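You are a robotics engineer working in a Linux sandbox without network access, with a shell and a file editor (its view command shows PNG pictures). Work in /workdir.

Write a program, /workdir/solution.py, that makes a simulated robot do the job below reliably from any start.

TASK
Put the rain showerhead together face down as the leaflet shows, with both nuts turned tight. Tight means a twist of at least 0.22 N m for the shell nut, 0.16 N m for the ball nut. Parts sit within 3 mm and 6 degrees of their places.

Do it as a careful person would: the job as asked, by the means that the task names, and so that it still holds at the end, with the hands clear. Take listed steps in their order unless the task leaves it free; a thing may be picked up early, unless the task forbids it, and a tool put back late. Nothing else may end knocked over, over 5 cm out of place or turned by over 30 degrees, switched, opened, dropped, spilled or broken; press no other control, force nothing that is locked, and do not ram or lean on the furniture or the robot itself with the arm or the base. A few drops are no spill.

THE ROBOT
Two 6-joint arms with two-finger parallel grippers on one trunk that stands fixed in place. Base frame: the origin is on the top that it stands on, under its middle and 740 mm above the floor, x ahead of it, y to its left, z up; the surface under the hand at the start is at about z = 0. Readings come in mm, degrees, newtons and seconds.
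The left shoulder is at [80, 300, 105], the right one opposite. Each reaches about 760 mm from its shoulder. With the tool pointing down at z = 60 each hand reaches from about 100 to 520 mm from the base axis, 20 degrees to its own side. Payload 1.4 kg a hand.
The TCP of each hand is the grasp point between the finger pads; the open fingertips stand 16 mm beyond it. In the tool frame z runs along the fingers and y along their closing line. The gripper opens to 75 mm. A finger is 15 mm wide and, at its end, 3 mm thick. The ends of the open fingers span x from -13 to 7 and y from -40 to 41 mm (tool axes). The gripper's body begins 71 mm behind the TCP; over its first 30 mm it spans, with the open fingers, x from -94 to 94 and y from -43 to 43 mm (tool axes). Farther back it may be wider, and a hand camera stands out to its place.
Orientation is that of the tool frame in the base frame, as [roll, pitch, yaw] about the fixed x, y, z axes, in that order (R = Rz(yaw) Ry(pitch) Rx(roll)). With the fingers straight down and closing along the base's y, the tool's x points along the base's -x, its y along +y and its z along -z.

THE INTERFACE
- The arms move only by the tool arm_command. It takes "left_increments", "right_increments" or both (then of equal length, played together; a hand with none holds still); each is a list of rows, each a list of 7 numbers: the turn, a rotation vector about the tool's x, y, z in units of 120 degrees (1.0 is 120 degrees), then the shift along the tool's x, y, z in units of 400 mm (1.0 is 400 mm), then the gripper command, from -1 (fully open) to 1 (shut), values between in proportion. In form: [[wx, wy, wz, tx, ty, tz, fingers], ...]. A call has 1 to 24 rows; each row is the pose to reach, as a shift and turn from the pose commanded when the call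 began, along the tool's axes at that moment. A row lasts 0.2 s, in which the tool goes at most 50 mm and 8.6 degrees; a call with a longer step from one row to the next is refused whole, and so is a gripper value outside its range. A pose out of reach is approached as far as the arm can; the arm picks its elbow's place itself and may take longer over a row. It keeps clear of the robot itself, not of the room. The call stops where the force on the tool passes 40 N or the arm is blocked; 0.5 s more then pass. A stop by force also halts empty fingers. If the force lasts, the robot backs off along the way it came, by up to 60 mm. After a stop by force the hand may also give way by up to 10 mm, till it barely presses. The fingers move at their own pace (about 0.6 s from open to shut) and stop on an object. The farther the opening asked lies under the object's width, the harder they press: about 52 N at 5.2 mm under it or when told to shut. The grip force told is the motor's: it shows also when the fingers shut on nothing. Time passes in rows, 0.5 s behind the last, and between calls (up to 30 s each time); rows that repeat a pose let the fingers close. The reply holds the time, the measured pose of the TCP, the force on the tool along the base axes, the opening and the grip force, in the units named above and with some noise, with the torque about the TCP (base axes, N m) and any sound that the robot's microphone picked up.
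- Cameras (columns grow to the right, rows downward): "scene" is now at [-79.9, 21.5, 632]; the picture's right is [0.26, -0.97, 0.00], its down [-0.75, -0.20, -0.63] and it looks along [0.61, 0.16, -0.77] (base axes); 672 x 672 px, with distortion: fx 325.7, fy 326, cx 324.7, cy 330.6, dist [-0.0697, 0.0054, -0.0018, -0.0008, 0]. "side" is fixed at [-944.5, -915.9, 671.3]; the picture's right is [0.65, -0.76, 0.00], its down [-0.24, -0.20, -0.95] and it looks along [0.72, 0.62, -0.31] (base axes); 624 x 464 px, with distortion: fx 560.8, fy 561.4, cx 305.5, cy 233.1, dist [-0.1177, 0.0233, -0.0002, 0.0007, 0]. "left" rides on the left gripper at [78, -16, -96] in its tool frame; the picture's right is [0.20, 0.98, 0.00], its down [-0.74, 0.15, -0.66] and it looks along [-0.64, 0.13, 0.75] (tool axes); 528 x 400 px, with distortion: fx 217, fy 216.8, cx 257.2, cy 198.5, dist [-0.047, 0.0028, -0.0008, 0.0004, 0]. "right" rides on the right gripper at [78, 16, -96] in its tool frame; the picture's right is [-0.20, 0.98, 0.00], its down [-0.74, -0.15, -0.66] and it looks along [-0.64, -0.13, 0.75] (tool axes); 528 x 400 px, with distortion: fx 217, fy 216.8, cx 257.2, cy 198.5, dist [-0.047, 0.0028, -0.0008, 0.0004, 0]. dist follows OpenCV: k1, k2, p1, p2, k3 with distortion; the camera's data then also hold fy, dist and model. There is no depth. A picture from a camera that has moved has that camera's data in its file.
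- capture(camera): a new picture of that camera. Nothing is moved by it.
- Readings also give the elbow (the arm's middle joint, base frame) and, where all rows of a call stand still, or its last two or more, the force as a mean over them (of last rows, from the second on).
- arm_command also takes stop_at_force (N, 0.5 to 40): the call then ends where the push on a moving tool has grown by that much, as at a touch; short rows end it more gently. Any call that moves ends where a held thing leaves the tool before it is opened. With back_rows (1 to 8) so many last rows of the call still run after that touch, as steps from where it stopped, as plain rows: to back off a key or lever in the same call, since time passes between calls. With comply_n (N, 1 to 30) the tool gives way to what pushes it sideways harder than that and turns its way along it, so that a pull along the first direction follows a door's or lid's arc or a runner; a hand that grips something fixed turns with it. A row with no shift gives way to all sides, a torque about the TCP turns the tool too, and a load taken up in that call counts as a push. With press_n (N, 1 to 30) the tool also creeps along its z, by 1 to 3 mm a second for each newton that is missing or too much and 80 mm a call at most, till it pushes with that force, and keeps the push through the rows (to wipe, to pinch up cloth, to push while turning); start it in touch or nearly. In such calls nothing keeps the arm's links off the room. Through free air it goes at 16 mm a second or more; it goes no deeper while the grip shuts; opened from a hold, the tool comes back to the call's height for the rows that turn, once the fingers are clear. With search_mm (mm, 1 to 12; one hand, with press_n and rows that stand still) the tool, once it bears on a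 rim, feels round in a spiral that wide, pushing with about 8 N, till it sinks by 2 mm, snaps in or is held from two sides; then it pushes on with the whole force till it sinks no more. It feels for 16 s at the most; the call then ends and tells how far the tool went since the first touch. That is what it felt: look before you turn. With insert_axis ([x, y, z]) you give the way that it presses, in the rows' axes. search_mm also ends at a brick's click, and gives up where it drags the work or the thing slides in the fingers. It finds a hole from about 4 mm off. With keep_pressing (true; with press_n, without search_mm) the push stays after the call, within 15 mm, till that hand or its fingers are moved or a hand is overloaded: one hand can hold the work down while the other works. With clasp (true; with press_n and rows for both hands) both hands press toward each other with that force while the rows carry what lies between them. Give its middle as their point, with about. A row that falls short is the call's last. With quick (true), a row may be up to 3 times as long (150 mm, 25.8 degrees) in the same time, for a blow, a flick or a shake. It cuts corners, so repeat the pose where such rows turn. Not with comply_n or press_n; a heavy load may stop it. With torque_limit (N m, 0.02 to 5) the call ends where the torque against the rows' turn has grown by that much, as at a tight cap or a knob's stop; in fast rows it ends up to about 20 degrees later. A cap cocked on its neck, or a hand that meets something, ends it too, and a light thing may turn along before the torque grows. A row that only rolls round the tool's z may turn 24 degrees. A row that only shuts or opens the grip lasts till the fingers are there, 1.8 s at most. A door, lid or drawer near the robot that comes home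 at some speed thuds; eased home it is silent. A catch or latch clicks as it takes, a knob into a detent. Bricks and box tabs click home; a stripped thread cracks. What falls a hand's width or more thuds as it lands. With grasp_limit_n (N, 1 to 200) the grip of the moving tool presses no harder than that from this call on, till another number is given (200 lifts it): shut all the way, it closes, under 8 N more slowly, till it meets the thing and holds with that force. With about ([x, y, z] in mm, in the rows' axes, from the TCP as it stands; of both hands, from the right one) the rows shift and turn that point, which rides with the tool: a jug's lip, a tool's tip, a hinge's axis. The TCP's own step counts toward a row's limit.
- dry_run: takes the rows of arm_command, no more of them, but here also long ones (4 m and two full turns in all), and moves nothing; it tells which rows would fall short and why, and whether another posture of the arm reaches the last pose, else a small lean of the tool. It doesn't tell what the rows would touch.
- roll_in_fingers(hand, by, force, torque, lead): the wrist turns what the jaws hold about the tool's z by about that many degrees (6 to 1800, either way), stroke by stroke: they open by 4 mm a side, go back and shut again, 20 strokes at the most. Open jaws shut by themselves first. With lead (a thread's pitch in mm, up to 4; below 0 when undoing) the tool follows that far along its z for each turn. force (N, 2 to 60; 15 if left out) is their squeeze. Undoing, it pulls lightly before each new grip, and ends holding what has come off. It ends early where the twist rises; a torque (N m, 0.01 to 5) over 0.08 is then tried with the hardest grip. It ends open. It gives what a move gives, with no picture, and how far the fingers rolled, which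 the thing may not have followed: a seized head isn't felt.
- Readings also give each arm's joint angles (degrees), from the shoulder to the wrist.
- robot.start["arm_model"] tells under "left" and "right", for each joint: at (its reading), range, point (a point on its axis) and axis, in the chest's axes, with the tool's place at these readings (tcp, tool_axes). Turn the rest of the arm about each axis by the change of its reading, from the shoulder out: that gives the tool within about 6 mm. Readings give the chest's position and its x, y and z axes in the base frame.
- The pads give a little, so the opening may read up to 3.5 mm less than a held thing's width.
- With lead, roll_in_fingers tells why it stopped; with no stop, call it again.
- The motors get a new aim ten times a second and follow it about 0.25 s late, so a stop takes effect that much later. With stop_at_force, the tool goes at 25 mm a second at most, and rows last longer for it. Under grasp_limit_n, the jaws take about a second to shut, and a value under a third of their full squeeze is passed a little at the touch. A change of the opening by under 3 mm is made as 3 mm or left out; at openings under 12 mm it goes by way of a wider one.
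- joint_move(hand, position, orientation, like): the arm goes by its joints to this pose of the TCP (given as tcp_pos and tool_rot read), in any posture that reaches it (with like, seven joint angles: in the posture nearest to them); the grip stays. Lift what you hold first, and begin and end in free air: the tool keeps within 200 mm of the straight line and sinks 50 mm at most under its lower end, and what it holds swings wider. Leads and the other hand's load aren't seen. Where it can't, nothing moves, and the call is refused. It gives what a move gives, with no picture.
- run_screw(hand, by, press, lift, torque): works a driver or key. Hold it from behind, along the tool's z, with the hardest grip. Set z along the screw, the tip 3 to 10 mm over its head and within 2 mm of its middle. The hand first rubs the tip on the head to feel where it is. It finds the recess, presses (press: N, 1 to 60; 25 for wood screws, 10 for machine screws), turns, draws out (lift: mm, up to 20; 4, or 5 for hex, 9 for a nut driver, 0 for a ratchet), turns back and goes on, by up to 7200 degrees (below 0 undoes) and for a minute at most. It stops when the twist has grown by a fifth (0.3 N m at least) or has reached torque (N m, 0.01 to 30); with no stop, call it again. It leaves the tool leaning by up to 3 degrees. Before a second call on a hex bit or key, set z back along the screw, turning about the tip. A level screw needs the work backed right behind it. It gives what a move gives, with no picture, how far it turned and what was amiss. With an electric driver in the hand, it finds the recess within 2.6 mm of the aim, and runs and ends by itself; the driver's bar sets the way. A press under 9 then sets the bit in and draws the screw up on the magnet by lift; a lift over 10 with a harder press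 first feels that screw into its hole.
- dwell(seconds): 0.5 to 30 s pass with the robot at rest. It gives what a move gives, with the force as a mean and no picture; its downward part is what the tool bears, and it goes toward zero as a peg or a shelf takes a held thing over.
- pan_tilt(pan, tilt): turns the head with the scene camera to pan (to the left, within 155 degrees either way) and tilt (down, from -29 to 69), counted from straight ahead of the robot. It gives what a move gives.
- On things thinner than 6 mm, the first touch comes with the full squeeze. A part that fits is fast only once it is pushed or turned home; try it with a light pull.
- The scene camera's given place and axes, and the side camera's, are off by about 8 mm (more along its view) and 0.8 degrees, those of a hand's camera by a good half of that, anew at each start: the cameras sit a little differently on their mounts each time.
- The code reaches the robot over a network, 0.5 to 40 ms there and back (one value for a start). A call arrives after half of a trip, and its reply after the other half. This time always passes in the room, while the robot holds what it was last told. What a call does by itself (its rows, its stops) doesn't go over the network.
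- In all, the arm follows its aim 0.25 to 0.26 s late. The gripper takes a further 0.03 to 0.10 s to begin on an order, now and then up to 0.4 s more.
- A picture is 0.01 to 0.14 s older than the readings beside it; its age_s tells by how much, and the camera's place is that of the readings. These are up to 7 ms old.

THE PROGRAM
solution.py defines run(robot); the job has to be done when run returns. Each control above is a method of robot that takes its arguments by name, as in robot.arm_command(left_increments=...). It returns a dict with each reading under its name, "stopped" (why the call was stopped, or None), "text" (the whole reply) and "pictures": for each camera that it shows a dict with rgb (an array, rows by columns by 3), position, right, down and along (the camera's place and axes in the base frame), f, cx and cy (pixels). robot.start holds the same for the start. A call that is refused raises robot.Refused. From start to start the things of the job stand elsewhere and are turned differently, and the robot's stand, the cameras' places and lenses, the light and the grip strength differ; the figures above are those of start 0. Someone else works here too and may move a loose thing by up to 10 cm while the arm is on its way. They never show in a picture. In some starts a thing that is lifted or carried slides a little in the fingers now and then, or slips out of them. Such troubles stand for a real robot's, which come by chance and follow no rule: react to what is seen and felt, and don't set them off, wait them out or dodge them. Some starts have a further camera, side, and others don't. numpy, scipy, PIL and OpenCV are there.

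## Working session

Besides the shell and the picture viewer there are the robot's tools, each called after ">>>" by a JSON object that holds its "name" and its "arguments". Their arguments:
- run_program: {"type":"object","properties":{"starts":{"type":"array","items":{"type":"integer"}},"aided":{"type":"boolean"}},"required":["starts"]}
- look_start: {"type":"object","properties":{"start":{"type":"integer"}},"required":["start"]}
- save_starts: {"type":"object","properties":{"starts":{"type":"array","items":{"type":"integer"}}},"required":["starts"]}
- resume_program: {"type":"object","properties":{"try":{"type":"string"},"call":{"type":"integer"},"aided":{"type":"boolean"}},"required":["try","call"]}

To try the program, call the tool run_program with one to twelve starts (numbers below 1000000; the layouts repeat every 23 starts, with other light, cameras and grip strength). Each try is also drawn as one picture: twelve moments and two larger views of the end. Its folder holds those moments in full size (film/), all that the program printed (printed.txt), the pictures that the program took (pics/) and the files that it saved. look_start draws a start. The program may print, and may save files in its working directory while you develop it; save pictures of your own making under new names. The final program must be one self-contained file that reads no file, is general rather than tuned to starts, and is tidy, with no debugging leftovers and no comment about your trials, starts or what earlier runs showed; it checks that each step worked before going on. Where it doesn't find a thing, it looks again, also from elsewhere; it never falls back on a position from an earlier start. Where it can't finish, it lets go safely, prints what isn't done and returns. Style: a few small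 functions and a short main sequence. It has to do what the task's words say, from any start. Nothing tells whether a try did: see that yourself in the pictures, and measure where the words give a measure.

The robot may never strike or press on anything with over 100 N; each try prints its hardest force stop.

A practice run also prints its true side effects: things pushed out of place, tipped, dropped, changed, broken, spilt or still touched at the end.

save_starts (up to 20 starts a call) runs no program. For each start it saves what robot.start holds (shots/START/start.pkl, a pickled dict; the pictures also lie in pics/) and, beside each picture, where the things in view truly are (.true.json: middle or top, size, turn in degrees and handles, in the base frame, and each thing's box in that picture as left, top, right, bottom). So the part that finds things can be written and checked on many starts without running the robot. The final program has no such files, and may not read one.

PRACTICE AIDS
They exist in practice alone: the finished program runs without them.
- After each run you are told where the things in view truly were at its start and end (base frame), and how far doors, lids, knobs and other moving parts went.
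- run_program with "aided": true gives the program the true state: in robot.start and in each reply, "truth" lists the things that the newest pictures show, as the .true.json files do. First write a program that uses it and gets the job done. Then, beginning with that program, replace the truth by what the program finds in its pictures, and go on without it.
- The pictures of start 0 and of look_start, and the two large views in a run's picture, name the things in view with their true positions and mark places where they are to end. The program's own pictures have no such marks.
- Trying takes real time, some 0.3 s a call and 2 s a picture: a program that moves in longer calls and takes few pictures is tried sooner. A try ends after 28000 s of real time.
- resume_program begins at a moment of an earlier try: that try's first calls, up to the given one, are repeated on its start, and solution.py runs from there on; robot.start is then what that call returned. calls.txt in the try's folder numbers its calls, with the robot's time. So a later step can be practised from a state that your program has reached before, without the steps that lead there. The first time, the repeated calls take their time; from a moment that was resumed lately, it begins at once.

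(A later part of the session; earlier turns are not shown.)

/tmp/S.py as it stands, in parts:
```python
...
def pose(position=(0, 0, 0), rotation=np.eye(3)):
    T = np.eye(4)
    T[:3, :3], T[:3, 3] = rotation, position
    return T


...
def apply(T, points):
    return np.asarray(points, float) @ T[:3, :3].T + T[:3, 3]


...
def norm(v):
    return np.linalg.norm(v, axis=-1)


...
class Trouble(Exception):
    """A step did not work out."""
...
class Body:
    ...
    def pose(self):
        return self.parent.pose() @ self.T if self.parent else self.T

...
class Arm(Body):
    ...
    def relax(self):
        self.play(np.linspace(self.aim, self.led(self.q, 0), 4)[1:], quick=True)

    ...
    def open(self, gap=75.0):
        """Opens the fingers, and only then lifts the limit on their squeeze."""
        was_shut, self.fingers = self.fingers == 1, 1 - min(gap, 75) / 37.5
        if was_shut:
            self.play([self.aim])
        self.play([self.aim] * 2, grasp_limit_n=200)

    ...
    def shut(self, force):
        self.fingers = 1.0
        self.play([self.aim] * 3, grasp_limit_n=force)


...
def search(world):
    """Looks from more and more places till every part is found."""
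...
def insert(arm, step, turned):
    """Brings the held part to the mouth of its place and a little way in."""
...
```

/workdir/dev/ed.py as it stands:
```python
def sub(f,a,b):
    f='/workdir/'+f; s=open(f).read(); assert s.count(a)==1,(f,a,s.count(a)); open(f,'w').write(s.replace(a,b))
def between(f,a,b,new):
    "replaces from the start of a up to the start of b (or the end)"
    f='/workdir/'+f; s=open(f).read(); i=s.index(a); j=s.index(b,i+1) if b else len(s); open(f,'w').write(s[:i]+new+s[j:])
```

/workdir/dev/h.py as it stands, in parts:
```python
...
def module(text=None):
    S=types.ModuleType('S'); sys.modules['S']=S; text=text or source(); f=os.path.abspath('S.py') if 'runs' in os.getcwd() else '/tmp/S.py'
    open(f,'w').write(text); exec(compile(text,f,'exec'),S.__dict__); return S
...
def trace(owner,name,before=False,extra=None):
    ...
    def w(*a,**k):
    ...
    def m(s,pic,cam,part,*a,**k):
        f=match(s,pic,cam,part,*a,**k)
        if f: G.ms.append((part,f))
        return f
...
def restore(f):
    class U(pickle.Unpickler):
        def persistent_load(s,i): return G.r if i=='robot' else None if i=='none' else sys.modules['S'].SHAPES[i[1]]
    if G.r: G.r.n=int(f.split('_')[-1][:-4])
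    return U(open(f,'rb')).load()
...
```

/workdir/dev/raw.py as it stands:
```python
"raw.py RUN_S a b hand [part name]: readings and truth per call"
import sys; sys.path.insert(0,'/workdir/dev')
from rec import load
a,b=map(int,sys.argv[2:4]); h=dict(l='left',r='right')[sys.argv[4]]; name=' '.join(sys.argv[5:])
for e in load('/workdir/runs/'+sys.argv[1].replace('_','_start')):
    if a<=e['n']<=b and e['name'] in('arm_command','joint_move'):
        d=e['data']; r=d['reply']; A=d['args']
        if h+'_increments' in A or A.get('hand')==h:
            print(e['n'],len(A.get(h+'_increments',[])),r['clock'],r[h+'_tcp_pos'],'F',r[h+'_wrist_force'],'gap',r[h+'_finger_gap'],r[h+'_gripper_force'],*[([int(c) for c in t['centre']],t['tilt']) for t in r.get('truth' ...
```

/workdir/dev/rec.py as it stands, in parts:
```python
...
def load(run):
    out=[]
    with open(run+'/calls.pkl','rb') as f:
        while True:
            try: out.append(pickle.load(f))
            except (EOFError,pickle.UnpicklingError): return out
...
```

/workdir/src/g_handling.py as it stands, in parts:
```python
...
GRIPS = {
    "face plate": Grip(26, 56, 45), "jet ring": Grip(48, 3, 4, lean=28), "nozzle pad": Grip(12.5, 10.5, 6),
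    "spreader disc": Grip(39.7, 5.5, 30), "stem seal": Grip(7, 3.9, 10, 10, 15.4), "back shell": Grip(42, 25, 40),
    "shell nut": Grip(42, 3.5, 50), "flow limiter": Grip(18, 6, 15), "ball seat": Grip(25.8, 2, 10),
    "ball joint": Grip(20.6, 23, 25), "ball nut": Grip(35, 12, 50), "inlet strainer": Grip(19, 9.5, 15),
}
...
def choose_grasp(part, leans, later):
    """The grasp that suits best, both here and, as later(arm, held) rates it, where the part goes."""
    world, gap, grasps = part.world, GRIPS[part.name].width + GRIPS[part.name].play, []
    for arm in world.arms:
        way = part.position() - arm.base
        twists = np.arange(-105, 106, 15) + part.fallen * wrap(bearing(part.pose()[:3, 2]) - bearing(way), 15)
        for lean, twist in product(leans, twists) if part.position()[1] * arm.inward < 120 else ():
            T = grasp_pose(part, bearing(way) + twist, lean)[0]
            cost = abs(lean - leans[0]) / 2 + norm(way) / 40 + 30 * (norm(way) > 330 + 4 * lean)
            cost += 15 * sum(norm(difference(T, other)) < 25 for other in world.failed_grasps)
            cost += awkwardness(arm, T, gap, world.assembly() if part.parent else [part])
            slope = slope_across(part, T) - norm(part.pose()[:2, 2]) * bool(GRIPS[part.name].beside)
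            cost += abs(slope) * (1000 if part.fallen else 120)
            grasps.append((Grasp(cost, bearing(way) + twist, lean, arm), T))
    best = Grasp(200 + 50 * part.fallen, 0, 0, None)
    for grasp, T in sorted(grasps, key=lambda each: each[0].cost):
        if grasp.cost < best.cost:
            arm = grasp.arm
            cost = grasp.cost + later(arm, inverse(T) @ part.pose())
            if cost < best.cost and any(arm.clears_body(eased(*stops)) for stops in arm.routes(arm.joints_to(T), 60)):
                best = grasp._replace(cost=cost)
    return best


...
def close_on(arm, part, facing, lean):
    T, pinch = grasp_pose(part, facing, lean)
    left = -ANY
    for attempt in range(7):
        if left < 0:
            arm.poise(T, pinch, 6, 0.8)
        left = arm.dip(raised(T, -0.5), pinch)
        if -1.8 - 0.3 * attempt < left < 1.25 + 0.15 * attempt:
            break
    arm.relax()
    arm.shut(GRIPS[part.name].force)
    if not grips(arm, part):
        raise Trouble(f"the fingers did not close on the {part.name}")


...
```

```bash
cd /workdir/dev; ./T 059_128 372 405 190 | grep -v "look . .*faplat" | head -34; ./T 059_128 440 500 190 | grep -v "look " | head -40
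```

```text
 377 418 dip L [280.8 -6.2 41.8] [3. 5.6 33.1] 8 = -4.87 [1] [-6.7 -4.5 -0.7] [-6.3 6.6 1.2] nozzle pad: est [270.4 -1.1 13.6] tilt 3.2 true [274 -8 23] y3 t20
 379 418 look L jering:0.60/5 nopad:0.82/5 nopad:0.64/3 nopad:0.83/4 nopad:0.66/5 nopad:0.97/0
 379 418 look R jering:0.49/1 nopad:0.66/1 nopad:0.80/2 nopad:0.66/5 nopad:0.58/1 nopad:0.67/19
 379 418 load 0.44/8/36 0.48/8/36 0.74/7/19 [-1.4 -0.1 0. 1.6 1.5 -0.3]
 379 418 look R #nopad:0.34/9
 379 418 >slide_home L nozzle_pad 60
 382 423 press L [281.5 -5.9 36.1] [3.6 4.4 33.5] 7 = -0.76 [2] [-0.8 -4.2 -1.3] nozzle pad: est [270.7 -3.3 13.1] tilt 1.1 true [275 -10 23] y1 t20
 384 425 >inspect L nozzle_pad nozzle_pad
 387 426 look L jering:0.63/8 nopad:0.91/2 nopad:0.99/12 nopad:0.81/9 nopad:0.66/3 nopad:0.96/1
 387 426 look R jering:0.55/0 nopad:0.67/1 nopad:0.81/2 nopad:0.75/2 nopad:0.65/1 #nopad:0.37/9
 387 426 FORGET nozzle pad: est [274.4 -4.4 15.6] tilt 0.2 true [272 -11 19] y-3 t11
 387 426 CHECKPOINT 387 dump
 387 426 !find_in_place Trouble('the nozzle pad is not at its place')
 387 426 >recover . nozzle_pad
 392 435 travel L [249.3 316.6 140. ] [2] [0.5 -2. 0.4]
 395 439 travel R [249.3 -316.6 140. ] [2] [0.1 0.8 -0.7]
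 399 439 look S baseat:0.83/0 stseal:0.87/0 shnut:0.92/0 fllimi:0.90/0 instra:0.59/0
 401 439 look S baseat:0.84/0 stseal:0.86/0 shnut:0.92/0 fllimi:0.85/1 instra:0.58/0
 403 439 look S baseat:0.79/0 stseal:0.87/0 shnut:0.92/0 fllimi:0.94/0 instra:0.57/0
 405 447 travel L [257.3 156.6 101.4] [2] [-0.2 0.7 0.9]
 405 447 watch L 9 [2] [-75.6 207.2 132.2]

 441 486 dip L [224.9 4.4 96.3] [1.6 -0.2 21.6] 9 = -9.13 [1] [-9.2 1.1 -0.8] [-1.1 3. -0.8] spreader disc: est [226.3 0.2 73. ] tilt 1.4 true [226 1 73] y-5 t1
 443 486 load 0.89/0/270 [0. 0.1 -0. 0.2 -0.2 -0. ]
 443 486 >slide_home L spreader_disc 300
 446 488 load #0.89/36/212 0.92/3/212 [0.2 0.6 0.4 4.5 -2. 0. ]
 449 493 press L [224.3 2.6 32.8] [0.9 -0.2 21.4] 7 = 11.86 [2] [13.2 -2.1 -0.4] spreader disc: est [225.3 -0.9 31.4] tilt 0.6 true [226 0 31] y-5 t5
 451 493 load 0.91/17/210 0.90/3/210 [0.3 1.3 -0.2 4.8 -0.9 0.5]
 454 498 press L [225. 1.2 32.9] [-0. 0. 21.4] 11 = 10.32 [2] [11.6 -2.1 0.8] spreader disc: est [226.2 -1.1 30. ] tilt 0.7 true [226 0 30] y-5 t5
 456 498 load 0.91/18/203 0.90/2/203 [0.4 1.2 -0.4 4.8 -1.7 0.5]
 459 503 press L [226.1 0.3 32.8] [-0.8 0.1 21.2] 15 = 9.30 [2] [10.3 -2.2 0.3] spreader disc: est [226.2 -1. 29. ] tilt 0.4 true [226 0 29] y-5 t5
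 461 503 load 0.90/20/201 0.91/3/201 [0.4 1.2 -0.4 5.2 -1.8 0.5]
 463 505 >inspect L spreader_disc spreader_disc
 466 507 find_in_place spreader_disc spreader_disc [0] (1.30,9.93,5.97) TRUE r 0.0 z [13.0, 45.0] y-5 t6 plate [226.0, 0.0] y-66
 466 507 !fit Trouble('the spreader disc does not sit right')
 466 507 >recover . spreader_disc
 470 521 travel L [249.3 316.6 140. ] [2] [1.8 2.6 -0.9]
 473 524 travel R [249.3 -316.6 140. ] [2] [0.1 -0. 1.1]
 477 529 travel L [256.2 154.6 127.9] [2] [0.1 -2.1 1.4]
 477 529 watch L 75 [2] [-75.6 203.9 158.7]
 479 531 travel R [267.1 -153.3 123.5] [2] [-0.6 1.3 1.7]
 479 531 watch R 75 [2] [-74.5 -208. 159.8]
 481 531 find_in_place spreader_disc spreader_disc [0] (0.94,10.24,5.82) TRUE r 0.0 z [13.0, 45.0] y-5 t6 plate [226.0, 0.0] y-66
 481 531 >search .
 483 540 travel L [249.3 316.6 140. ] [2] [0.2 -1.8 -0.1]
 485 542 travel R [249.3 -316.6 140. ] [2] [0. -1.4 1.2]
 485 542 >fit spreader_disc spreader_disc
 485 542 >ease_home spreader_disc spreader_disc
 486 542 choose_grasp spreader_disc (15,25,0) . = (12.86,-45.97,15,L) [1]
 486 542 >take_hold spreader_disc (12.86,-45.97,15,L)
 492 547 travel L [224.6 1.2 73. ] [6] [3.9 -1.2 0.6]
 497 551 dip L [224.6 0.6 43.4] [1.2 0. 16. ] = 0.36 [1] [0.3 1. -0.1] [-1.8 4.2 0. ] 
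 498 553 shut L 30 [1] 38.80 25.40
 498 553 take_hold = L [12]
 500 557 travel R [397.2 -151.5 123.5] [2] [2. 1.8 0.1]
 500 557 watch R 75 [2] [128.2 -269.8 158.2]
```

```bash
cd /workdir/dev; ./T 059_128 345 377 190 | grep -v "look . .*\(faplat\|jering\)" | head -34; ./T 059_128 405 430 190 | grep -v "look " | head -30;  ./T 059_128 500 525 190 | grep -v "look " | head -30; grep END ../runs/059_start128/trace.txt
```

```text
 345 380 shut L 6 [1] 12.80 4.50
 345 380 take_hold = L [31]
 348 383 load #0.29/7/51 #0.33/9/51 0.65/8/17 [0. 0. 0. 0. 0. 0.]
 352 395 travel L [275.6 1. 64.1] [4] [0.9 5.1 -3. ]
 354 398 travel R [297.1 -236.6 97.1] [2] [1.1 -1.8 2.3]
 354 398 watch R 9 [2] [-28. -319.4 133.7]
 356 398 load 0.49/8/51 #0.48/7/51 #0.59/2/15 [-2.9 1.2 -0.1 -2.5 0.5 -2.3]
 356 398 >insert L nozzle_pad 60
 359 400 load #0.40/5/51 0.63/11/51 0.74/5/18 [0. 0. 0. 0. 0. 0.]
 364 406 dip L [277.8 -0.4 43.3] [-4.9 5.7 34.3] 8 = -4.79 [1] [-5.3 -0.9 -0.2] [-5.2 5. 1.9] nozzle pad: est [273. -3.4 13.6] tilt 1.5 true [274 -4 24] y5 t19
 366 406 load 0.62/4/32 [-0.6 2.1 2.7 0.6 -0.7 -0.4]
 369 408 load 0.45/4/51 0.67/7/51 [-3.2 4.8 -1.1 1.9 0.8 -0.3]
 369 408 look R #nopad:0.35/25
 377 418 dip L [280.8 -6.2 41.8] [3. 5.6 33.1] 8 = -4.87 [1] [-6.7 -4.5 -0.7] [-6.3 6.6 1.2] nozzle pad: est [270.4 -1.1 13.6] tilt 3.2 true [274 -8 23] y3 t20

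 405 447 travel L [257.3 156.6 101.4] [2] [-0.2 0.7 0.9]
 405 447 watch L 9 [2] [-75.6 207.2 132.2]
 407 450 travel R [268.1 -151.3 97.1] [2] [-0.7 2.1 1.4]
 407 450 watch R 9 [2] [-75.2 -206.3 132.9]
 409 450 find_in_place nozzle_pad nozzle_pad [0] (1.08,1.80,1.07) TRUE r 47.3 z [2.0, 36.0] y-3 t11 plate [226.0, 0.0] y-66
 409 450 >search .
 411 452 travel L [249.3 316.6 140. ] [2] [-3.2 -1.5 -0.5]
 413 455 travel R [249.3 -316.6 140. ] [2] [-1. -0.1 -1.7]
 413 455 >fit nozzle_pad nozzle_pad
 413 455 CHECKPOINT 413 spreader disc
 413 455 >fit spreader_disc spreader_disc
 415 455 choose_grasp spreader_disc (15,25,0,35,-10) . = (9.04,68.68,15,L) [2]
 415 455 >take_hold spreader_disc (9.04,68.68,15,L)
 417 458 travel L [204.5 495.9 51.8] [2] [-0.2 -0.1 -1.3]
 423 464 dip L [208.8 497.3 20.4] [1.2 0. 16. ] = 0.33 [1] [0.5 -1.3 0.4] [-1.8 -2.4 -0.7] 
 424 466 shut L 30 [1] 38.80 27.30
 424 466 take_hold = L [9]
 426 467 load 0.91/0/284 [0.2 -0. -0.1 -0.2 -0.2 -0.1]
 428 474 travel L [225.6 3.1 111.5] [2] [-2. 2.2 -2.9]
 430 476 travel R [299.5 -215.9 123.5] [2] [0.1 0.7 -2. ]
 430 476 watch R 75 [2] [-26.9 -297.1 156. ]

 500 557 travel R [397.2 -151.5 123.5] [2] [2. 1.8 0.1]
 500 557 watch R 75 [2] [128.2 -269.8 158.2]
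 502 557 load 0.91/0/231 [0.1 -0.1 0. -0.2 0.2 -0.3]
 502 557 >slide_home L spreader_disc -60.00
 505 562 press L [225.9 -0.5 32.5] [2.2 -0.1 20.8] 7 = 3.10 [2] [4. -0.4 -0.1] spreader disc: est [226.7 -2.1 22.5] tilt 0.2 true [226 0 23] y-7 t3
 507 562 load 0.85/9/227 [0.1 0.6 -0.1 3.3 -1.1 -0.9]
 510 566 press L [226.2 -1.4 32.7] [1.6 -0.1 21. ] 11 = 2.33 [2] [0.3 0.5 -0.6] spreader disc: est [226.4 -2.8 18.9] tilt 0.7 true [226 0 19] y-7 t0
 512 566 load 0.83/2/206 [0.1 0. 0.1 0.8 -0.4 -1.1]
 514 570 press L [226.1 -1.5 32.5] [1.5 -0.1 20.9] 15 = -1.59 [2] [-0.5 0.6 -0.9] spreader disc: est [225.9 -2.6 18.1] tilt 0.1 true [226 0 19] y-7 t0
 516 572 >inspect L spreader_disc spreader_disc
 519 573 find_in_place spreader_disc spreader_disc [0] (0.62,-0.04,0.69) TRUE r 0.0 z [12.0, 26.0] y-7 t0 plate [226.0, 0.0] y-66
 519 573 CHECKPOINT 519 stem seal
 519 573 >fit stem_seal stem_seal
 520 573 choose_grasp stem_seal (15,25,0,35,-10) . = (9.65,-11.10,15,L) [1]
 520 573 >take_hold stem_seal (9.65,-11.10,15,L)
 522 585 travel R [249.3 -316.6 140. ] [2] [0.4 1.4 -0.9]

1113 1366 END jet_ring True TRUE r 1.0 z [3.0, 12.0] y-85 t0 plate [228.0, 8.0] y114
1113 1366 END nozzle_pad True TRUE r 50.0 z [3.0, 23.0] y-126 t0 plate [228.0, 8.0] y114
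1113 1366 END nozzle_pad True TRUE r 49.8 z [3.0, 23.0] y113 t0 plate [228.0, 8.0] y114
1113 1366 END nozzle_pad True TRUE r 50.0 z [3.0, 23.0] y53 t0 plate [228.0, 8.0] y114
1113 1366 END nozzle_pad True TRUE r 50.2 z [3.0, 23.0] y-67 t0 plate [228.0, 8.0] y114
1113 1366 END nozzle_pad True TRUE r 49.4 z [3.0, 23.0] y-6 t0 plate [228.0, 8.0] y114
1113 1366 END nozzle_pad True TRUE r 49.4 z [3.0, 23.0] y173 t0 plate [228.0, 8.0] y114
1113 1366 END spreader_disc True TRUE r 1.0 z [12.0, 26.0] y173 t0 plate [228.0, 8.0] y114
1113 1366 END stem_seal True TRUE r 1.4 z [26.0, 34.0] y-109 t0 plate [228.0, 8.0] y114
1113 1366 END back_shell True TRUE r 1.4 z [14.0, 49.0] y-144 t0 plate [228.0, 8.0] y114
1113 1366 END shell_nut True TRUE r 0.0 z [49.0, 60.0] y105 t0 plate [228.0, 8.0] y114
1113 1366 END flow_limiter True no truth
1113 1366 END ball_seat True no truth
1113 1366 END ball_joint True TRUE r 1.4 z [82.0, 121.0] y-66 t0 plate [228.0, 8.0] y114
1113 1366 END ball_nut True TRUE r 0.0 z [67.0, 99.0] y160 t0 plate [228.0, 8.0] y114
1113 1366 END inlet_strainer True TRUE r 1.4 z [113.0, 129.0] y-108 t0 plate [228.0, 8.0] y114
```

```bash
cd /workdir/dev; ./T 059_128 312 348 190 | head -34; python raw.py 059_128 338 350 l pad | cut -c1-200; python see.py 059_start128 348 356:all 408:all 409:all
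```

```text
 314 341 look L faplat:0.70/1
 314 341 look R faplat:0.61/3
 314 341 look L jering:0.56/1 nopad:0.81/0 nopad:0.81/1 nopad:0.89/0
 314 341 look R jering:0.55/4 nopad:0.86/2 nopad:0.86/0 nopad:0.97/2 nopad:0.84/3
 314 341 find_in_place nozzle_pad nozzle_pad [0] (0.89,0.38,1.25) TRUE r 50.0 z [3.0, 23.0] y54 t0 plate [226.0, 0.0] y-66
 314 341 CHECKPOINT 314 nozzle pad
 314 341 >fit nozzle_pad nozzle_pad
 314 341 choose_grasp nozzle_pad (15,25,0,35,-10) . = (74.90,89.38,0,L) [0]
 314 341 >take_hold nozzle_pad (74.90,89.38,0,L)
 316 345 travel R [249.3 -316.6 140. ] [2] [-0.7 -2.5 0.4]
 318 350 travel L [572.8 156.9 61.3] [2] [-0.9 -2. 3.3]
 320 351 look L nopad:0.85/8
 323 354 look L nopad:0.85/3
 344 378 dip L [575.3 166.6 26.2] [0. 0. 16.] = 1.12 [2] [-2. 25. 0.1] [-8.6 1.8 1.4] 
 345 380 shut L 6 [1] 12.80 4.50
 345 380 take_hold = L [31]
 348 383 load #0.29/7/51 #0.33/9/51 0.65/8/17 [0. 0. 0. 0. 0. 0.]

338 3 370.8 [589.6, 158.5, 37.0] F [2.2, -0.1, -0.9] gap 32.4 0.0 ([580, 160, 10], 0)
339 5 372.3 [593.9, 159.2, 46.7] F [4.4, -0.5, -1.9] gap 32.4 0.0 ([580, 160, 10], 0)
340 0 373.0 [593.5, 158.8, 46.2] F [5.1, -1.1, -1.8] gap 32.4 0.0 ([580, 160, 10], 0)
341 3 374.2 [596.8, 159.4, 49.7] F [-4.9, 1.0, -1.8] gap 32.4 0.0 ([580, 160, 10], 0)
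342 3 375.3 [597.8, 159.2, 47.9] F [-3.5, 0.8, -2.3] gap 32.4 0.0 ([580, 160, 10], 0)
343 5 376.9 [590.6, 160.3, 33.0] F [-10.1, 1.5, 0.5] gap 32.4 0.1 ([580, 160, 10], 0)
344 0 377.6 [593.9, 159.9, 34.0] F [-8.6, 1.8, 1.4] gap 32.4 0.1 ([580, 160, 10], 0)
345 3 380.5 [599.8, 157.1, 35.0] F [-4.9, -0.2, 1.3] gap 12.8 4.5 ([590, 159, 12], 5)
346 4 381.9 [608.4, 162.0, 82.2] F [1.7, 0.4, -1.8] gap 12.8 4.1 ([600, 167, 55], 10)
347 0 382.6 [608.1, 161.4, 82.3] F [2.8, 0.1, -1.0] gap 12.8 4.3 ([600, 166, 55], 10)
349 17 386.7 [412.0, 213.7, 92.7] F [4.9, -2.1, 1.0] gap 12.8 4.4 ([417, 223, 73], 9)
350 17 390.6 [346.3, 88.2, 88.3] F [-6.5, 4.5, -3.1] gap 12.8 3.8 ([349, 96, 73], 7)
```

View /workdir/m1.png

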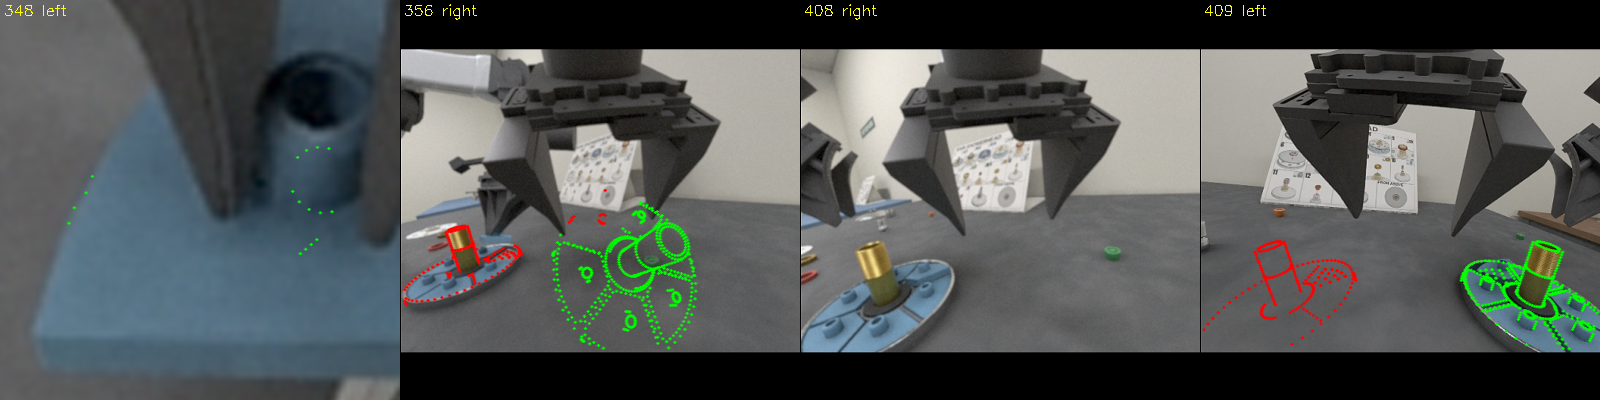

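```bash
cd /workdir/dev; cat > /tmp/p.py <<'E'
import sys; sys.path.insert(0,'/workdir/dev')
from h import *
from rec import load
for e in load('/workdir/runs/059_start128'):
    if 317<=e['n']<=347:
        d=e['data']
        if e['name'] in('arm_command','joint_move'):
            r=d['reply']; print(e['n'],e['name'][:5],len(d['args'].get('left_increments',[])),r['left_tcp_pos'],r['left_joint angles'],[l for l in r['text'].split('\n') if not l.startswith(('left_','right_','clock','chest','head','left joints','right joints','stops so far'))])
        if e['name']=='move': print('     goal',d['path'][-1],'aim',d['aim'],'q',d['q'])
E
python /tmp/p.py | cut -c1-220
```

```text
317 arm_c 19 [566.7, 149.4, 70.3] [12.5, 56.6, 0.0, 33.9, 80.6, 92.3, 95.0] []
318 joint 0 [566.7, 149.1, 70.3] [12.5, 56.5, 0.0, 33.9, 80.6, 92.3, 95.1] []
     goal [-12.4  56.   35.5  79.4  -2.4 -95.2] aim [-12.8  57.2  34.3  80.2  -2.8 -95.9] q [-12.6  56.7  33.6  80.8  -2.3 -95.2]
319 arm_c 2 [566.7, 149.1, 70.3] [12.5, 56.5, 0.0, 33.9, 80.6, 92.3, 95.1] []
321 arm_c 6 [571.6, 161.2, 39.0] [11.1, 62.4, 0.0, 29.5, 82.3, 92.2, 94.4] []
322 joint 0 [573.3, 162.0, 39.5] [11.0, 62.7, 0.0, 28.8, 82.4, 92.2, 94.3] []
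     goal [-11.4  64.1  26.2  84.8  -2.4 -94.4] aim [-10.7  65.2  25.6  85.1  -2.3 -93.6] q [-11.   62.6  28.9  82.3  -2.2 -94.3]
324 arm_c 3 [575.0, 161.8, 33.3] [11.1, 63.9, 0.0, 27.8, 82.3, 92.5, 94.3] []
325 arm_c 4 [590.4, 161.6, 38.4] [10.8, 66.7, 0.0, 21.6, 82.5, 92.5, 93.6] []
326 joint 0 [590.4, 161.6, 38.4] [10.8, 66.7, 0.0, 21.6, 82.5, 92.5, 93.6] []
     goal [-10.9  66.3  21.8  87.   -2.4 -93.9] aim [-10.7  68.7  19.5  87.5  -2.3 -93.1] q [-10.8  67.1  20.8  83.   -2.5 -93.5]
327 arm_c 5 [585.4, 161.4, 37.2] [10.9, 65.7, 0.0, 23.6, 82.6, 92.5, 94.1] []
328 joint 0 [585.5, 161.4, 37.4] [10.9, 65.7, 0.0, 23.6, 82.6, 92.5, 94.1] []
     goal [-10.9  66.3  21.9  87.   -2.4 -94.1] aim [-10.7  64.8  22.6  87.5  -2.2 -94.8] q [-10.9  65.7  23.6  82.5  -2.5 -94.1]
329 arm_c 5 [595.4, 159.5, 40.4] [10.9, 67.7, 0.0, 19.4, 82.6, 92.4, 93.9] []
330 joint 0 [595.9, 159.8, 40.4] [10.8, 67.8, 0.0, 19.2, 82.6, 92.4, 93.9] []
     goal [-11.   66.3  21.9  87.   -2.4 -94.1] aim [-10.8  68.5  19.8  87.5  -2.2 -94.1] q [-10.9  67.8  19.2  82.6  -2.5 -94. ]
331 arm_c 3 [602.1, 154.9, 52.8] [11.1, 68.0, 0.0, 16.5, 82.6, 92.1, 94.2] []
332 arm_c 3 [603.1, 161.6, 48.5] [10.5, 67.9, 0.0, 17.5, 82.1, 92.4, 93.8] []
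333 arm_c 3 [601.8, 155.8, 51.6] [10.9, 67.9, 0.0, 16.8, 82.6, 91.6, 94.3] []
334 arm_c 3 [603.6, 156.4, 54.3] [10.8, 67.9, 0.0, 16.4, 82.4, 91.6, 94.0] []
335 arm_c 3 [590.9, 160.6, 36.6] [10.6, 65.8, 0.0, 24.0, 80.8, 91.6, 93.8] []
336 arm_c 5 [588.9, 157.6, 38.8] [11.1, 66.6, 0.0, 21.8, 82.5, 92.2, 93.7] []
337 joint 0 [588.9, 157.7, 38.7] [11.2, 66.6, 0.0, 21.8, 82.5, 92.3, 93.7] []
     goal [-11.2  66.3  21.9  87.   -2.4 -94. ] aim [-11.5  68.   20.6  87.5  -2.9 -94. ] q [-11.1  66.2  22.6  82.1  -2.2 -93.6]
338 arm_c 3 [589.6, 158.5, 37.0] [11.0, 66.6, 0.0, 22.1, 82.2, 92.2, 93.7] []
339 arm_c 5 [593.9, 159.2, 46.7] [10.9, 66.5, 0.0, 20.3, 82.6, 92.2, 93.9] []
340 joint 0 [593.5, 158.8, 46.2] [10.9, 66.5, 0.0, 20.4, 82.6, 92.2, 94.0] []
     goal [-11.1  66.3  21.9  87.   -2.4 -94. ] aim [-11.   65.   21.1  87.5  -2.3 -94.7] q [-10.9  66.7  19.9  82.9  -2.2 -94. ]
341 arm_c 3 [596.8, 159.4, 49.7] [10.8, 66.7, 0.0, 19.4, 82.4, 92.2, 93.9] []
342 arm_c 3 [597.8, 159.2, 47.9] [10.8, 67.0, 0.0, 19.2, 82.3, 92.2, 93.9] []
343 arm_c 5 [590.6, 160.3, 33.0] [10.7, 66.4, 0.0, 23.5, 81.2, 91.8, 93.9] []
344 joint 0 [593.9, 159.9, 34.0] [10.7, 67.9, 0.0, 20.5, 82.1, 91.8, 93.8] []
     goal [-10.8  68.6  18.3  82.8  -2.2 -93.8] aim [-10.7  70.4  18.3  84.4  -2.1 -93.9] q [-10.7  67.5  21.3  81.7  -1.8 -93.8]
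345 arm_c 3 [599.8, 157.1, 35.0] [10.8, 69.5, 0.0, 17.1, 82.5, 91.8, 93.9] []
346 arm_c 4 [608.4, 162.0, 82.2] [10.2, 65.1, 0.0, 16.2, 82.2, 91.8, 93.9] []
347 joint 0 [608.1, 161.4, 82.3] [10.3, 65.1, 0.0, 16.2, 82.2, 91.8, 93.9] []
     goal [-10.9  65.5  17.1  81.4  -1.8 -94. ] aim [-10.7  63.9  15.9  82.9  -1.9 -94. ] q [-10.3  64.2  18.   81.2  -1.8 -93.8]
```

```bash
cd /workdir/dev; cat > lims.py <<'E'
"moves that ended short of a wrist joint's goal, against that joint's estimated offset"
import sys; sys.path.insert(0,'/workdir/dev')
from h import *
from rec import load
S=module()
for d in sorted(glob.glob('/workdir/runs/05[2-9]_start*')):
    ck=sorted(glob.glob(d+'/ck_*.pkl'),key=lambda f:int(f.split('_')[-1][:-4]))
    if len(ck)<5: continue
    try: w=restore(ck[-1])
    except Exception as e: continue
    M=[e['data'] for e in load(d) if e['name']=='move' and e['data']['free']]
    for a in w.arms:
        g=np.array([m['path'][-1] for m in M if m['hand']==a.hand]); q=np.array([m['q'] for m in M if m['hand']==a.hand])
        for j,lim in ((3,80),(4,78),(5,108)):
            k=abs(g[:,j])>lim
            if k.any() and (abs(g[k,j])-abs(q[k,j])).max()>1.6: print(d[14:],a.hand,j,'offset %.1f'%a.errors[0][j],'max goal %.1f'%g[abs(g[:,j]).argmax(),j],'max q %.1f'%q[abs(q[:,j]).argmax(),j],'n short',((abs(g[k,j])-abs(q[k,j]))>1.6).sum(),'sum %.1f'%(q[abs(q[:,j]).argmax(),j]+a.errors[0][j]))
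E
python lims.py | head -70
```

```text
052_start66 left 3 offset -0.4 max goal 90.5 max q 87.4 n short 2 sum 87.0
052_start67 left 3 offset -2.3 max goal 91.4 max q 87.6 n short 2 sum 85.3
053_start74 left 3 offset -1.0 max goal 89.8 max q 87.3 n short 2 sum 86.3
053_start76 left 3 offset -3.4 max goal 92.3 max q 87.5 n short 2 sum 84.1
054_start80 right 3 offset -1.3 max goal 91.3 max q 87.0 n short 2 sum 85.8
054_start83 left 3 offset -1.8 max goal 91.6 max q 87.7 n short 2 sum 85.9
054_start84 left 3 offset -0.7 max goal 89.5 max q 87.3 n short 1 sum 86.7
054_start85 left 3 offset -0.7 max goal 90.6 max q 87.1 n short 2 sum 86.4
056_start90 left 3 offset -2.3 max goal 91.1 max q 87.4 n short 2 sum 85.1
056_start97 left 3 offset -1.1 max goal 89.8 max q 87.1 n short 2 sum 86.0
056_start99 left 3 offset -3.1 max goal 92.2 max q 87.6 n short 2 sum 84.5
057_start103 right 3 offset -1.2 max goal 90.9 max q 86.9 n short 2 sum 85.7
057_start104 left 3 offset 0.5 max goal 88.9 max q 86.9 n short 1 sum 87.5
057_start106 left 3 offset -1.6 max goal 92.0 max q 88.0 n short 2 sum 86.3
057_start107 left 3 offset -0.8 max goal 89.3 max q 87.2 n short 2 sum 86.4
057_start108 left 3 offset 1.7 max goal 90.2 max q 87.2 n short 2 sum 88.9
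058_start112 left 3 offset -0.6 max goal 89.7 max q 87.3 n short 2 sum 86.7
058_start113 left 3 offset -2.6 max goal 92.5 max q 87.4 n short 2 sum 84.9
059_start122 left 3 offset -3.4 max goal 92.4 max q 87.9 n short 2 sum 84.5
059_start125 left 3 offset 2.1 max goal 89.6 max q 87.2 n short 1 sum 89.4
059_start126 right 3 offset -1.3 max goal 90.7 max q 87.2 n short 2 sum 85.9
059_start128 left 3 offset 4.4 max goal 87.0 max q 86.2 n short 6 sum 90.5
059_start129 left 3 offset -2.2 max goal 91.6 max q 87.5 n short 2 sum 85.3
```

```bash
cd /workdir/dev; cat > elb.py <<'E'
"grasps by elbow angle: calls needed, miss at the last dip"
import sys,glob,re,collections,numpy as np; sys.path.insert(0,'/workdir/dev')
from rec import load
R=[]
for d in sorted(glob.glob('/workdir/runs/0*_start*')):
    if not sys.argv[1]<=d.split('/')[3][:3] or not glob.glob(d+'/trace.txt'): continue
    L={e['n']:e['data'] for e in load(d) if e['name'] in('arm_command','joint_move')}; name=None; mv=0
    for l in open(d+'/trace.txt'):
        if 'choose_grasp' in l: mv='42)' in l.split('=')[0]
        m=re.search(r'>take_hold (\w+) \(([-\d.]+),([-\d.]+),([-\d.]+)',l)
        if m: name=m[1]; g=m; n0=int(l[:4]); miss=None
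        m=re.search(r' dip .* = (-?[\d.]+) \[\d+\] \[([^\]]*)',l)
        if m and name: miss=[float(x) for x in m[2].split()]
        if ' shut ' in l and name and miss:
            n=int(l[:4]); h='left' if 'shut L' in l else 'right'; b=L[n]['reply']; p=b[h+'_tcp_pos']
            R.append((b[h+'_joint angles'][3],round(np.hypot(p[0]-60,abs(p[1])-300)),float(g[2]),int(g[4]),mv,n-n0,round(np.hypot(*miss[1:]),1),name,d[14:],n)); name=None
for lo,hi in ((0,25),(25,30),(30,35),(35,40),(40,50),(50,60),(60,180)):
    v=[r for r in R if lo<=r[0]<hi]
    if v: print(lo,hi,len(v),'fetch',sum(not r[4] for r in v),'calls',np.percentile([r[5] for r in v],[50,90,100]),'miss',np.percentile([r[6] for r in v],[50,90,100]).round(1))
for r in sorted(R):
    if r[0]<36 or r[6]>4: print(*r)
E
python elb.py 052
```

```text
0 25 1 fetch 1 calls [31. 31. 31.] miss [25. 25. 25.]
25 30 2 fetch 0 calls [24.  26.4 27. ] miss [2.1 3.3 3.6]
30 35 1 fetch 0 calls [46. 46. 46.] miss [1. 1. 1.]
40 50 31 fetch 14 calls [17. 24. 30.] miss [0.6 1.6 1.9]
50 60 123 fetch 92 calls [14. 20. 25.] miss [0.8 1.5 5.5]
60 180 1473 fetch 1170 calls [11. 15. 23.] miss [0.6 1.1 3.6]
17.1 558 74.9 0 False 31 25.0 nozzle_pad 059_start128 345
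27.5 655 94.31 47 True 27 3.6 back_shell 059_start122 631
29.3 652 87.89 47 True 21 0.6 back_shell 053_start76 604
32.4 649 93.15 47 True 46 1.0 back_shell 056_start99 618
58.8 485 44.9 15 False 16 5.5 ball_seat 054_start84 946
```

```bash
cd /workdir && python - <<'E'
import sys; sys.path.insert(0,'dev')
from ed import sub
sub('src/g_handling.py','''30 * (norm(way) > 330 + 4 * lean)''','''30 * np.ceil(max(norm(way) - 330 - 4 * lean, 0) / 100)''')
sub('src/g_handling.py','''    arm.relax()
    arm.shut(GRIPS''','''    arm.relax()
    if norm(apply(arm.pose() - T, pinch)) > 8:
        raise Trouble(f"the fingers did not get to the {part.name}")
    arm.shut(GRIPS''')
E
(python dev/fake.py 14 & python dev/fake.py 21 0.01; wait) | grep -A8 done; cat solution.py dev/ck.txt
```

```text
14 done 16  921  768 TIME real 32.11 cpu 32.27
nozzle pad: the nozzle pad is not in the hand
fell spreader disc 18 -100 [401. 255. 100.]
spreader disc: the spreader disc is not in the hand
back shell: the back shell is not in the hand
fell ball seat 90 17 [330. -97.  61.]
ball seat: the ball seat is not in the hand
laid ball seat -77 [ 367. -167.   10.]
fell ball seat 90 155 [ 306. -145.   69.]
--
21 done 12 1363 1107 TIME real 52.27 cpu 52.00
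import sys; sys.path.insert(0,'/workdir/dev')
from full import run
```

```bash
cd /workdir && grep -E "Trouble|choose_grasp ball_seat|LIES|FOUND ball seat" /tmp/fake/21/trace.txt | cut -c1-170 | tail -60
```

```text
  14   10  FOUND ball seat: est [349.  -82.    4.6] tilt 0.0 true [349 -82   5] y-147 t0
 210  160 !fit Trouble('the nozzle pad is not in the hand')
 521  394 !fit Trouble('the spreader disc is not in the hand')
 539  409   LIES spreader disc: est [400.9 255.5  26.7] tilt 18.0 true [401 255  27] y-100 t0 t18d-90:442 t18d-120:441 t9d-120:379 t18d-150:329 t18d-30:328 t18d-60:328
 660  511   !set_down Trouble('the back shell is not in the hand')
 676  524   LIES back shell: est [340.5 309.7  17.1] tilt 0.0 true [340 310  17] y-11 t0 t0d0:206 t9d60:170 t9d0:170 t9d120:170 t9d-60:169 t9d180:169
 839  662  choose_grasp ball_seat (15,25,0,35,-10) . = (9.68,36.99,15,R) [0]
 857  677 !fit Trouble('the ball seat is not in the hand')
 869  685  FOUND ball seat: est [329.5 -96.7  12.8] tilt 90.0 true [330 -97  13] y17 t0
 875  691  !find_in_place Trouble('the ball seat is not at its place')
 881  695   FOUND ball seat: est [329.5 -96.7  12.8] tilt 90.0 true [330 -97  13] y17 t0
 882  695   choose_grasp ball_seat (15,25,0,35,42) . = (8.58,37.03,15,R) [1]
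 885  698   choose_grasp ball_seat (15,25,0,35,42) . = (20.66,127.03,15,R) [0]
 887  700   LIES ball seat: est [329.5 -96.7  12.8] tilt 90.0 true [330 -97  13] y17 t0 t90d20:126 t90d10:122 t90d30:115 t90d0:106 t90d40:92 t90d-10:-125
 887  700   choose_grasp ball_seat (15,25,0,35,42) . = (133.37,17.34,15,R) [0]
 905  719   choose_grasp ball_seat (15,25,0,35,42) . = (8.44,23.15,15,R) [0]
 907  720   choose_grasp ball_seat (15,25,0,35,42) . = (20.40,-66.85,15,R) [0]
 909  722   LIES ball seat: est [ 366.8 -167.5   12.8] tilt 90.0 true [ 367 -167   13] y-77 t0 t90d-80:125 t90d-70:123 t90d-90:114 t90d-60:106 t90d-100:89 t90d-50:-125
 909  722   choose_grasp ball_seat (15,25,0,35,42) . = (76.59,103.11,42,R) [0]
 929  743   choose_grasp ball_seat (15,25,0,35,42) . = (8.41,23.26,15,R) [0]
 931  744   choose_grasp ball_seat (15,25,0,35,42) . = (20.41,-66.74,15,R) [0]
 933  746   LIES ball seat: est [ 371.8 -167.7    4.6] tilt 0.0 true [ 372 -168    5] y124 t0 t0d0:128 t90d170:-9570 t90d160:-9587 t90d180:-9602 t90d150:-9654 t90d-170:-9
 933  746  choose_grasp ball_seat (15,25,0,35,-10) . = (8.97,23.00,15,R) [0]
 950  760 !fit Trouble('the ball seat is not in the hand')
 962  768  FOUND ball seat: est [ 306.  -145.4   12.8] tilt 90.0 true [ 306 -145   13] y155 t0
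 968  774  !find_in_place Trouble('the ball seat is not at its place')
 974  778   FOUND ball seat: est [ 306.  -145.4   12.8] tilt 90.0 true [ 306 -145   13] y155 t0
 975  778   choose_grasp ball_seat (15,25,0,35,42) . = (7.39,32.15,15,R) [1]
 978  781   choose_grasp ball_seat (15,25,0,35,42) . = (19.26,-57.85,15,R) [0]
 980  783   LIES ball seat: est [ 306.  -145.4   12.8] tilt 90.0 true [ 306 -145   13] y155 t0 t90d150:124 t90d160:124 t90d140:112 t90d170:111 t90d130:85 t90d180:-118
 980  783   choose_grasp ball_seat (15,25,0,35,42) . = (108.25,-25.23,15,R) [0]
 997  801   choose_grasp ball_seat (15,25,0,35,42) . = (8.44,23.11,15,R) [0]
 999  802   choose_grasp ball_seat (15,25,0,35,42) . = (20.40,-66.89,15,R) [0]
1001  804   LIES ball seat: est [ 370.8 -170.1   12.8] tilt 90.0 true [ 371 -170   13] y-157 t0 t90d-160:125 t90d-150:122 t90d-170:114 t90d-140:105 t90d180:90 t90d-130:-1
1001  804   choose_grasp ball_seat (15,25,0,35,42) . = (58.32,22.90,47,R) [0]
1019  823   choose_grasp ball_seat (15,25,0,35,42) . = (8.44,22.90,15,R) [0]
1021  824   choose_grasp ball_seat (15,25,0,35,42) . = (20.41,-67.10,15,R) [0]
1023  826   LIES ball seat: est [ 369.2 -169.6    4.6] tilt 0.0 true [ 369 -170    5] y-95 t0 t0d0:129 t90d170:-9565 t90d160:-9576 t90d180:-9602 t90d150:-9637 t90d-170:-9
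1023  826  choose_grasp ball_seat (15,25,0,35,-10) . = (8.88,22.86,15,R) [0]
1053  853 !fit Trouble('the ball seat does not sit right')
1073  868  choose_grasp ball_seat (15,25,0,35,-10) . = (9.39,-59.32,15,L) [1]
1104  895 !fit Trouble('the ball seat does not sit right')
1124  910  choose_grasp ball_seat (15,25,0,35,-10) . = (9.35,-59.32,15,L) [1]
1155  937 !fit Trouble('the ball seat does not sit right')
1175  952  choose_grasp ball_seat (15,25,0,35,-10) . = (9.36,-59.31,15,L) [1]
1207  980 !fit Trouble('the ball seat does not sit right')
1227  995  choose_grasp ball_seat (15,25,0,35,-10) . = (9.37,-59.32,15,L) [1]
1256 1020 !fit Trouble('the ball seat does not sit right')
1276 1035  choose_grasp ball_seat (15,25,0,35,-10) . = (9.39,-59.32,15,L) [1]
1305 1060 !fit Trouble('the ball seat does not sit right')
1325 1075  choose_grasp ball_seat (15,25,0,35,-10) . = (9.40,-59.32,15,L) [1]
1354 1100 !fit Trouble('the ball seat does not sit right')
```

```bash
cd /workdir && awk '$1>=1023 && $1<=1104' /tmp/fake/21/trace.txt | cut -c1-190 | head -90
```

```text
1023  826   look R
1023  826   LIES ball seat: est [ 369.2 -169.6    4.6] tilt 0.0 true [ 369 -170    5] y-95 t0 t0d0:129 t90d170:-9565 t90d160:-9576 t90d180:-9602 t90d150:-9637 t90d-170:-9689
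1023  826  choose_grasp ball_seat (15,25,0,35,-10) . = (8.88,22.86,15,R) [0]
1023  826  >take_hold ball_seat (8.88,22.86,15,R)
1024  828   travel R [ 366.2 -170.7   56.9] = None [1] [-0.4  0.8 -0.4]
1026  829   look R bajoin:0.90/1
1026  829   look R baseat:0.90/0
1027  831   poise R [ 366.5 -170.8   18.9] [ 1.2  0.  16. ] 6 5 = None [1] [6.1 0.1 0.6]
1028  831   look R baseat:0.90/0
1028  831   poise R [ 366.5 -170.8   18.9] [ 1.2  0.  16. ] 6 0.80 = None [0] [6.1 0.1 0.6]
1029  833   dip R [ 366.5 -170.8   18.4] [ 1.2  0.  16. ] = 0.00 [1] [ 0.  -0.1  0.6] [0. 0. 0.] 
1031  835   shut R 10 = None [1] 24.80 5.00
1031  835  take_hold = R [8]
1033  836  load 0.90/1/126 [ 0.2 -0.3  0.4 -0.  -0.  -0. ]
1035  838  travel R [232.   -2.3 113. ] = None [2] [-0.1  0.   0. ]
1037  839   travel L [407.6 162.2 132.1] = None [2] [0.  0.2 0. ]
1037  839  watch L 80 = None [2] [135.2 290.2 160. ]
1039  839  look L bashel:0.90/0
1039  839  look R bashel:0.90/0
1039  839  look L shnut:0.90/0 #faplat:0.10/61 jering:0.90/1 nopad:0.90/0 nopad:0.90/0 nopad:0.90/0 nopad:0.90/0 nopad:0.90/0 nopad:0.90/0 spdisc:0.90/0 stseal:0.90/0 #fllimi:0.10/29
1039  839  look R shnut:0.90/0 #faplat:0.10/61 jering:0.90/1 nopad:0.90/0 nopad:0.90/0 nopad:0.90/0 nopad:0.90/0 nopad:0.90/0 nopad:0.90/0 spdisc:0.90/0 stseal:0.90/0 #fllimi:0.10/29
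1039  839  load 0.90/10/126 [-0.3 -0.6  1.2  0.3 -0.   0.1]
1039  839  look L baseat:0.90/3
1039  839  >insert R ball_seat 100
1040  842   poise R [231.5  -1.3  96.6] [ 1.9 -1.1 16.6] 4 3 = None [1] [ 3.1 -0.  -0.4]
1042  842   look L bashel:0.90/0
1042  842   look R bashel:0.90/0
1042  842   look L shnut:0.90/0 #faplat:0.10/64 jering:0.90/1 nopad:0.90/0 nopad:0.90/0 nopad:0.90/0 nopad:0.90/0 nopad:0.90/0 nopad:0.90/0 spdisc:0.90/0 stseal:0.90/0 #fllimi:0.10/29
1042  842   look R shnut:0.90/0 #faplat:0.10/63 jering:0.90/0 nopad:0.90/0 nopad:0.90/0 nopad:0.90/0 nopad:0.90/0 nopad:0.90/0 nopad:0.90/0 spdisc:0.90/0 stseal:0.90/0 #fllimi:0.10/29
1042  842   load 0.90/1/126 [ 0.1 -0.1  0.2  0.1 -0.1  0.1]
1042  842   look L baseat:0.90/1
1043  845   poise R [231.1  -1.2  96.3] [ 1.7 -1.3 16.4] 4 0.25 = None [1] [3.4 0.1 0.1]
1044  846   dip R [231.1  -1.2  96.3] [ 1.7 -1.3 16.4] 6 = -5.61 [1] [-5.7  0.2  0.2] [0. 0. 0.] ball seat: est [233.4   0.1  79. ] tilt 1.1 true [233   0  79] y-57 t0
1046  846   look L bashel:0.90/0
1046  846   look R bashel:0.90/0
1046  846   look L shnut:0.90/0 #faplat:0.10/63 jering:0.90/0 nopad:0.90/0 nopad:0.90/0 nopad:0.90/0 nopad:0.90/0 nopad:0.90/0 nopad:0.90/0 spdisc:0.90/0 stseal:0.90/0 #fllimi:0.10/29
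1046  846   look R shnut:0.90/0 #faplat:0.10/64 jering:0.90/0 nopad:0.90/0 nopad:0.90/0 nopad:0.90/0 nopad:0.90/0 nopad:0.90/0 nopad:0.90/0 spdisc:0.90/0 stseal:0.90/0 #fllimi:0.10/29
1046  846   load 0.90/0/126 [-0.1  0.1 -0.2  0.2  0.1 -0. ]
1046  846   look L baseat:0.90/0
1046  846  >slide_home R ball_seat 100
1048  850   press R [231.2  -1.2  92.6] [ 1.8 -1.2 16.6] 7 = -1.81 [2] [-1.8 -0.2 -0.2] ball seat: est [233.6  -0.1  78.8] tilt 1.1 true [234   0  79] y-57 t0
1050  852  >inspect R ball_seat ball_seat
1053  853   look L bashel:0.90/0
1053  853   look R bashel:0.90/0
1053  853   look L shnut:0.90/0 #faplat:0.10/63 jering:0.90/0 nopad:0.90/0 nopad:0.90/0 nopad:0.90/0 nopad:0.90/0 nopad:0.90/0 nopad:0.90/0 spdisc:0.90/0 stseal:0.90/0 #fllimi:0.10/29
1053  853   look R shnut:0.90/0 #faplat:0.10/63 jering:0.90/0 nopad:0.90/0 nopad:0.90/0 nopad:0.90/0 nopad:0.90/0 nopad:0.90/0 nopad:0.90/0 spdisc:0.90/0 stseal:0.90/0 #fllimi:0.10/29
1053  853   find_in_place ball_seat ball_seat = None [0] (5.21,-0.16,0.17) TRUE r 0.0 z [76] y-62 t0 plate [236.0, 3.0] y178
1053  853 !fit Trouble('the ball seat does not sit right')
1053  853 >recover . ball_seat
1056  857  travel L [249.3 316.6 140. ] = None [2] [-0.2 -0.  -0.2]
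1060  860  travel R [ 249.3 -316.6  140. ] = None [2] [ 0.1  0.6 -0.1]
1062  860  look S bashel:0.90/0
1064  863   travel L [365.2  71.8 132. ] = None [2] [-0.   0.2 -0.1]
1064  863  watch L 80 = None [2] [ 92.9 199.5 159.9]
1066  864   travel R [ 264.6 -155.9  137. ] = None [2] [ 0.3 -0.5 -0.1]
1066  864  watch R 80 = None [2] [ -75.1 -207.   159.9]
1068  864  look L bashel:0.90/0
1068  864  look R bashel:0.90/0
1068  864  look L shnut:0.90/0 #faplat:0.10/62 jering:0.90/0 nopad:0.90/0 nopad:0.90/0 nopad:0.90/0 nopad:0.90/0 nopad:0.90/0 spdisc:0.90/0 stseal:0.90/0 #fllimi:0.10/29
1068  864  look R shnut:0.90/0 #faplat:0.10/62 jering:0.90/0 nopad:0.90/0 nopad:0.90/0 nopad:0.90/0 nopad:0.90/0 nopad:0.90/0 spdisc:0.90/0 stseal:0.90/0 #fllimi:0.10/29
1068  864  find_in_place ball_seat ball_seat = None [0] (5.64,-0.04,0.20) TRUE r 0.0 z [76] y-62 t0 plate [236.0, 3.0] y178
1068  864  >search .
1070  867   travel L [249.3 316.6 140. ] = None [2] [-0.1 -0.  -0.1]
1072  868   travel R [ 249.3 -316.6  140. ] = None [2] [-0.   0.4 -0. ]
1072  868 >fit ball_seat ball_seat
1073  868  choose_grasp ball_seat (15,25,0,35,-10) . = (9.39,-59.32,15,L) [1]
1073  868  >take_hold ball_seat (9.39,-59.32,15,L)
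1075  869   travel L [234.2   5.4 130. ] = None [2] [-0.1  0.  -0. ]
1077  870   look L bashel:0.90/0 shnut:0.90/0 #faplat:0.10/62 jering:0.90/0 nopad:0.90/0 nopad:0.90/0 nopad:0.90/0 nopad:0.90/0 nopad:0.90/0 nopad:0.90/0 spdisc:0.90/0 stseal:0.90/0 #fllimi:
1077  870   look L baseat:0.90/0
1078  872   poise L [234.7   5.7  94.9] [ 1.2  0.  16. ] 6 5 = None [1] [ 5.5 -0.  -0. ]
1079  872   look L baseat:0.90/0
1079  872   poise L [234.7   5.7  94.9] [ 1.2  0.  16. ] 6 0.80 = None [0] [ 5.5 -0.  -0. ]
1080  874   dip L [234.7   5.7  94.4] [ 1.2  0.  16. ] = 0.48 [1] [ 0.5 -0.1 -0. ] [0. 0. 0.] 
1082  876   shut L 10 = None [1] 24.80 5.00
1082  876  take_hold = L [9]
1084  877  load 0.90/1/126 [ 0.3  0.3  0.3  0.  -0.1  0. ]
1085  879  travel L [232.1   2.4 113.7] = None [1] [ 0.5  0.2 -0. ]
1087  880   travel R [ 398.6 -159.7  137. ] = None [2] [-0.  -0.2  0. ]
1087  880  watch R 80 = None [2] [ 126.6 -272.   160. ]
1089  880  look L bashel:0.90/0
1089  880  look R bashel:0.90/0
1089  880  look L #shnut:0.10/55 #faplat:0.10/58 jering:0.90/0 nopad:0.90/0 nopad:0.90/0 nopad:0.90/0 nopad:0.90/0 nopad:0.90/0 nopad:0.90/0 spdisc:0.90/0 stseal:0.90/0 #fllimi:0.10/29
1089  880  look R #shnut:0.10/55 #faplat:0.10/58 jering:0.90/0 nopad:0.90/0 nopad:0.90/0 nopad:0.90/0 nopad:0.90/0 nopad:0.90/0 nopad:0.90/0 spdisc:0.90/0 stseal:0.90/0 #fllimi:0.10/29
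1089  880  load 0.90/0/126 [-0.  -0.2 -0.2 -0.   0.1 -0. ]
1089  880  look R baseat:0.90/0
1089  880  >insert L ball_seat 100
1090  883   poise L [231.9   2.6  98.9] [ 2.1  0.3 18.9] 4 3 = None [1] [ 3.5 -0.   0.9]
1092  883   look L bashel:0.90/0
1092  883   look R bashel:0.90/0
```

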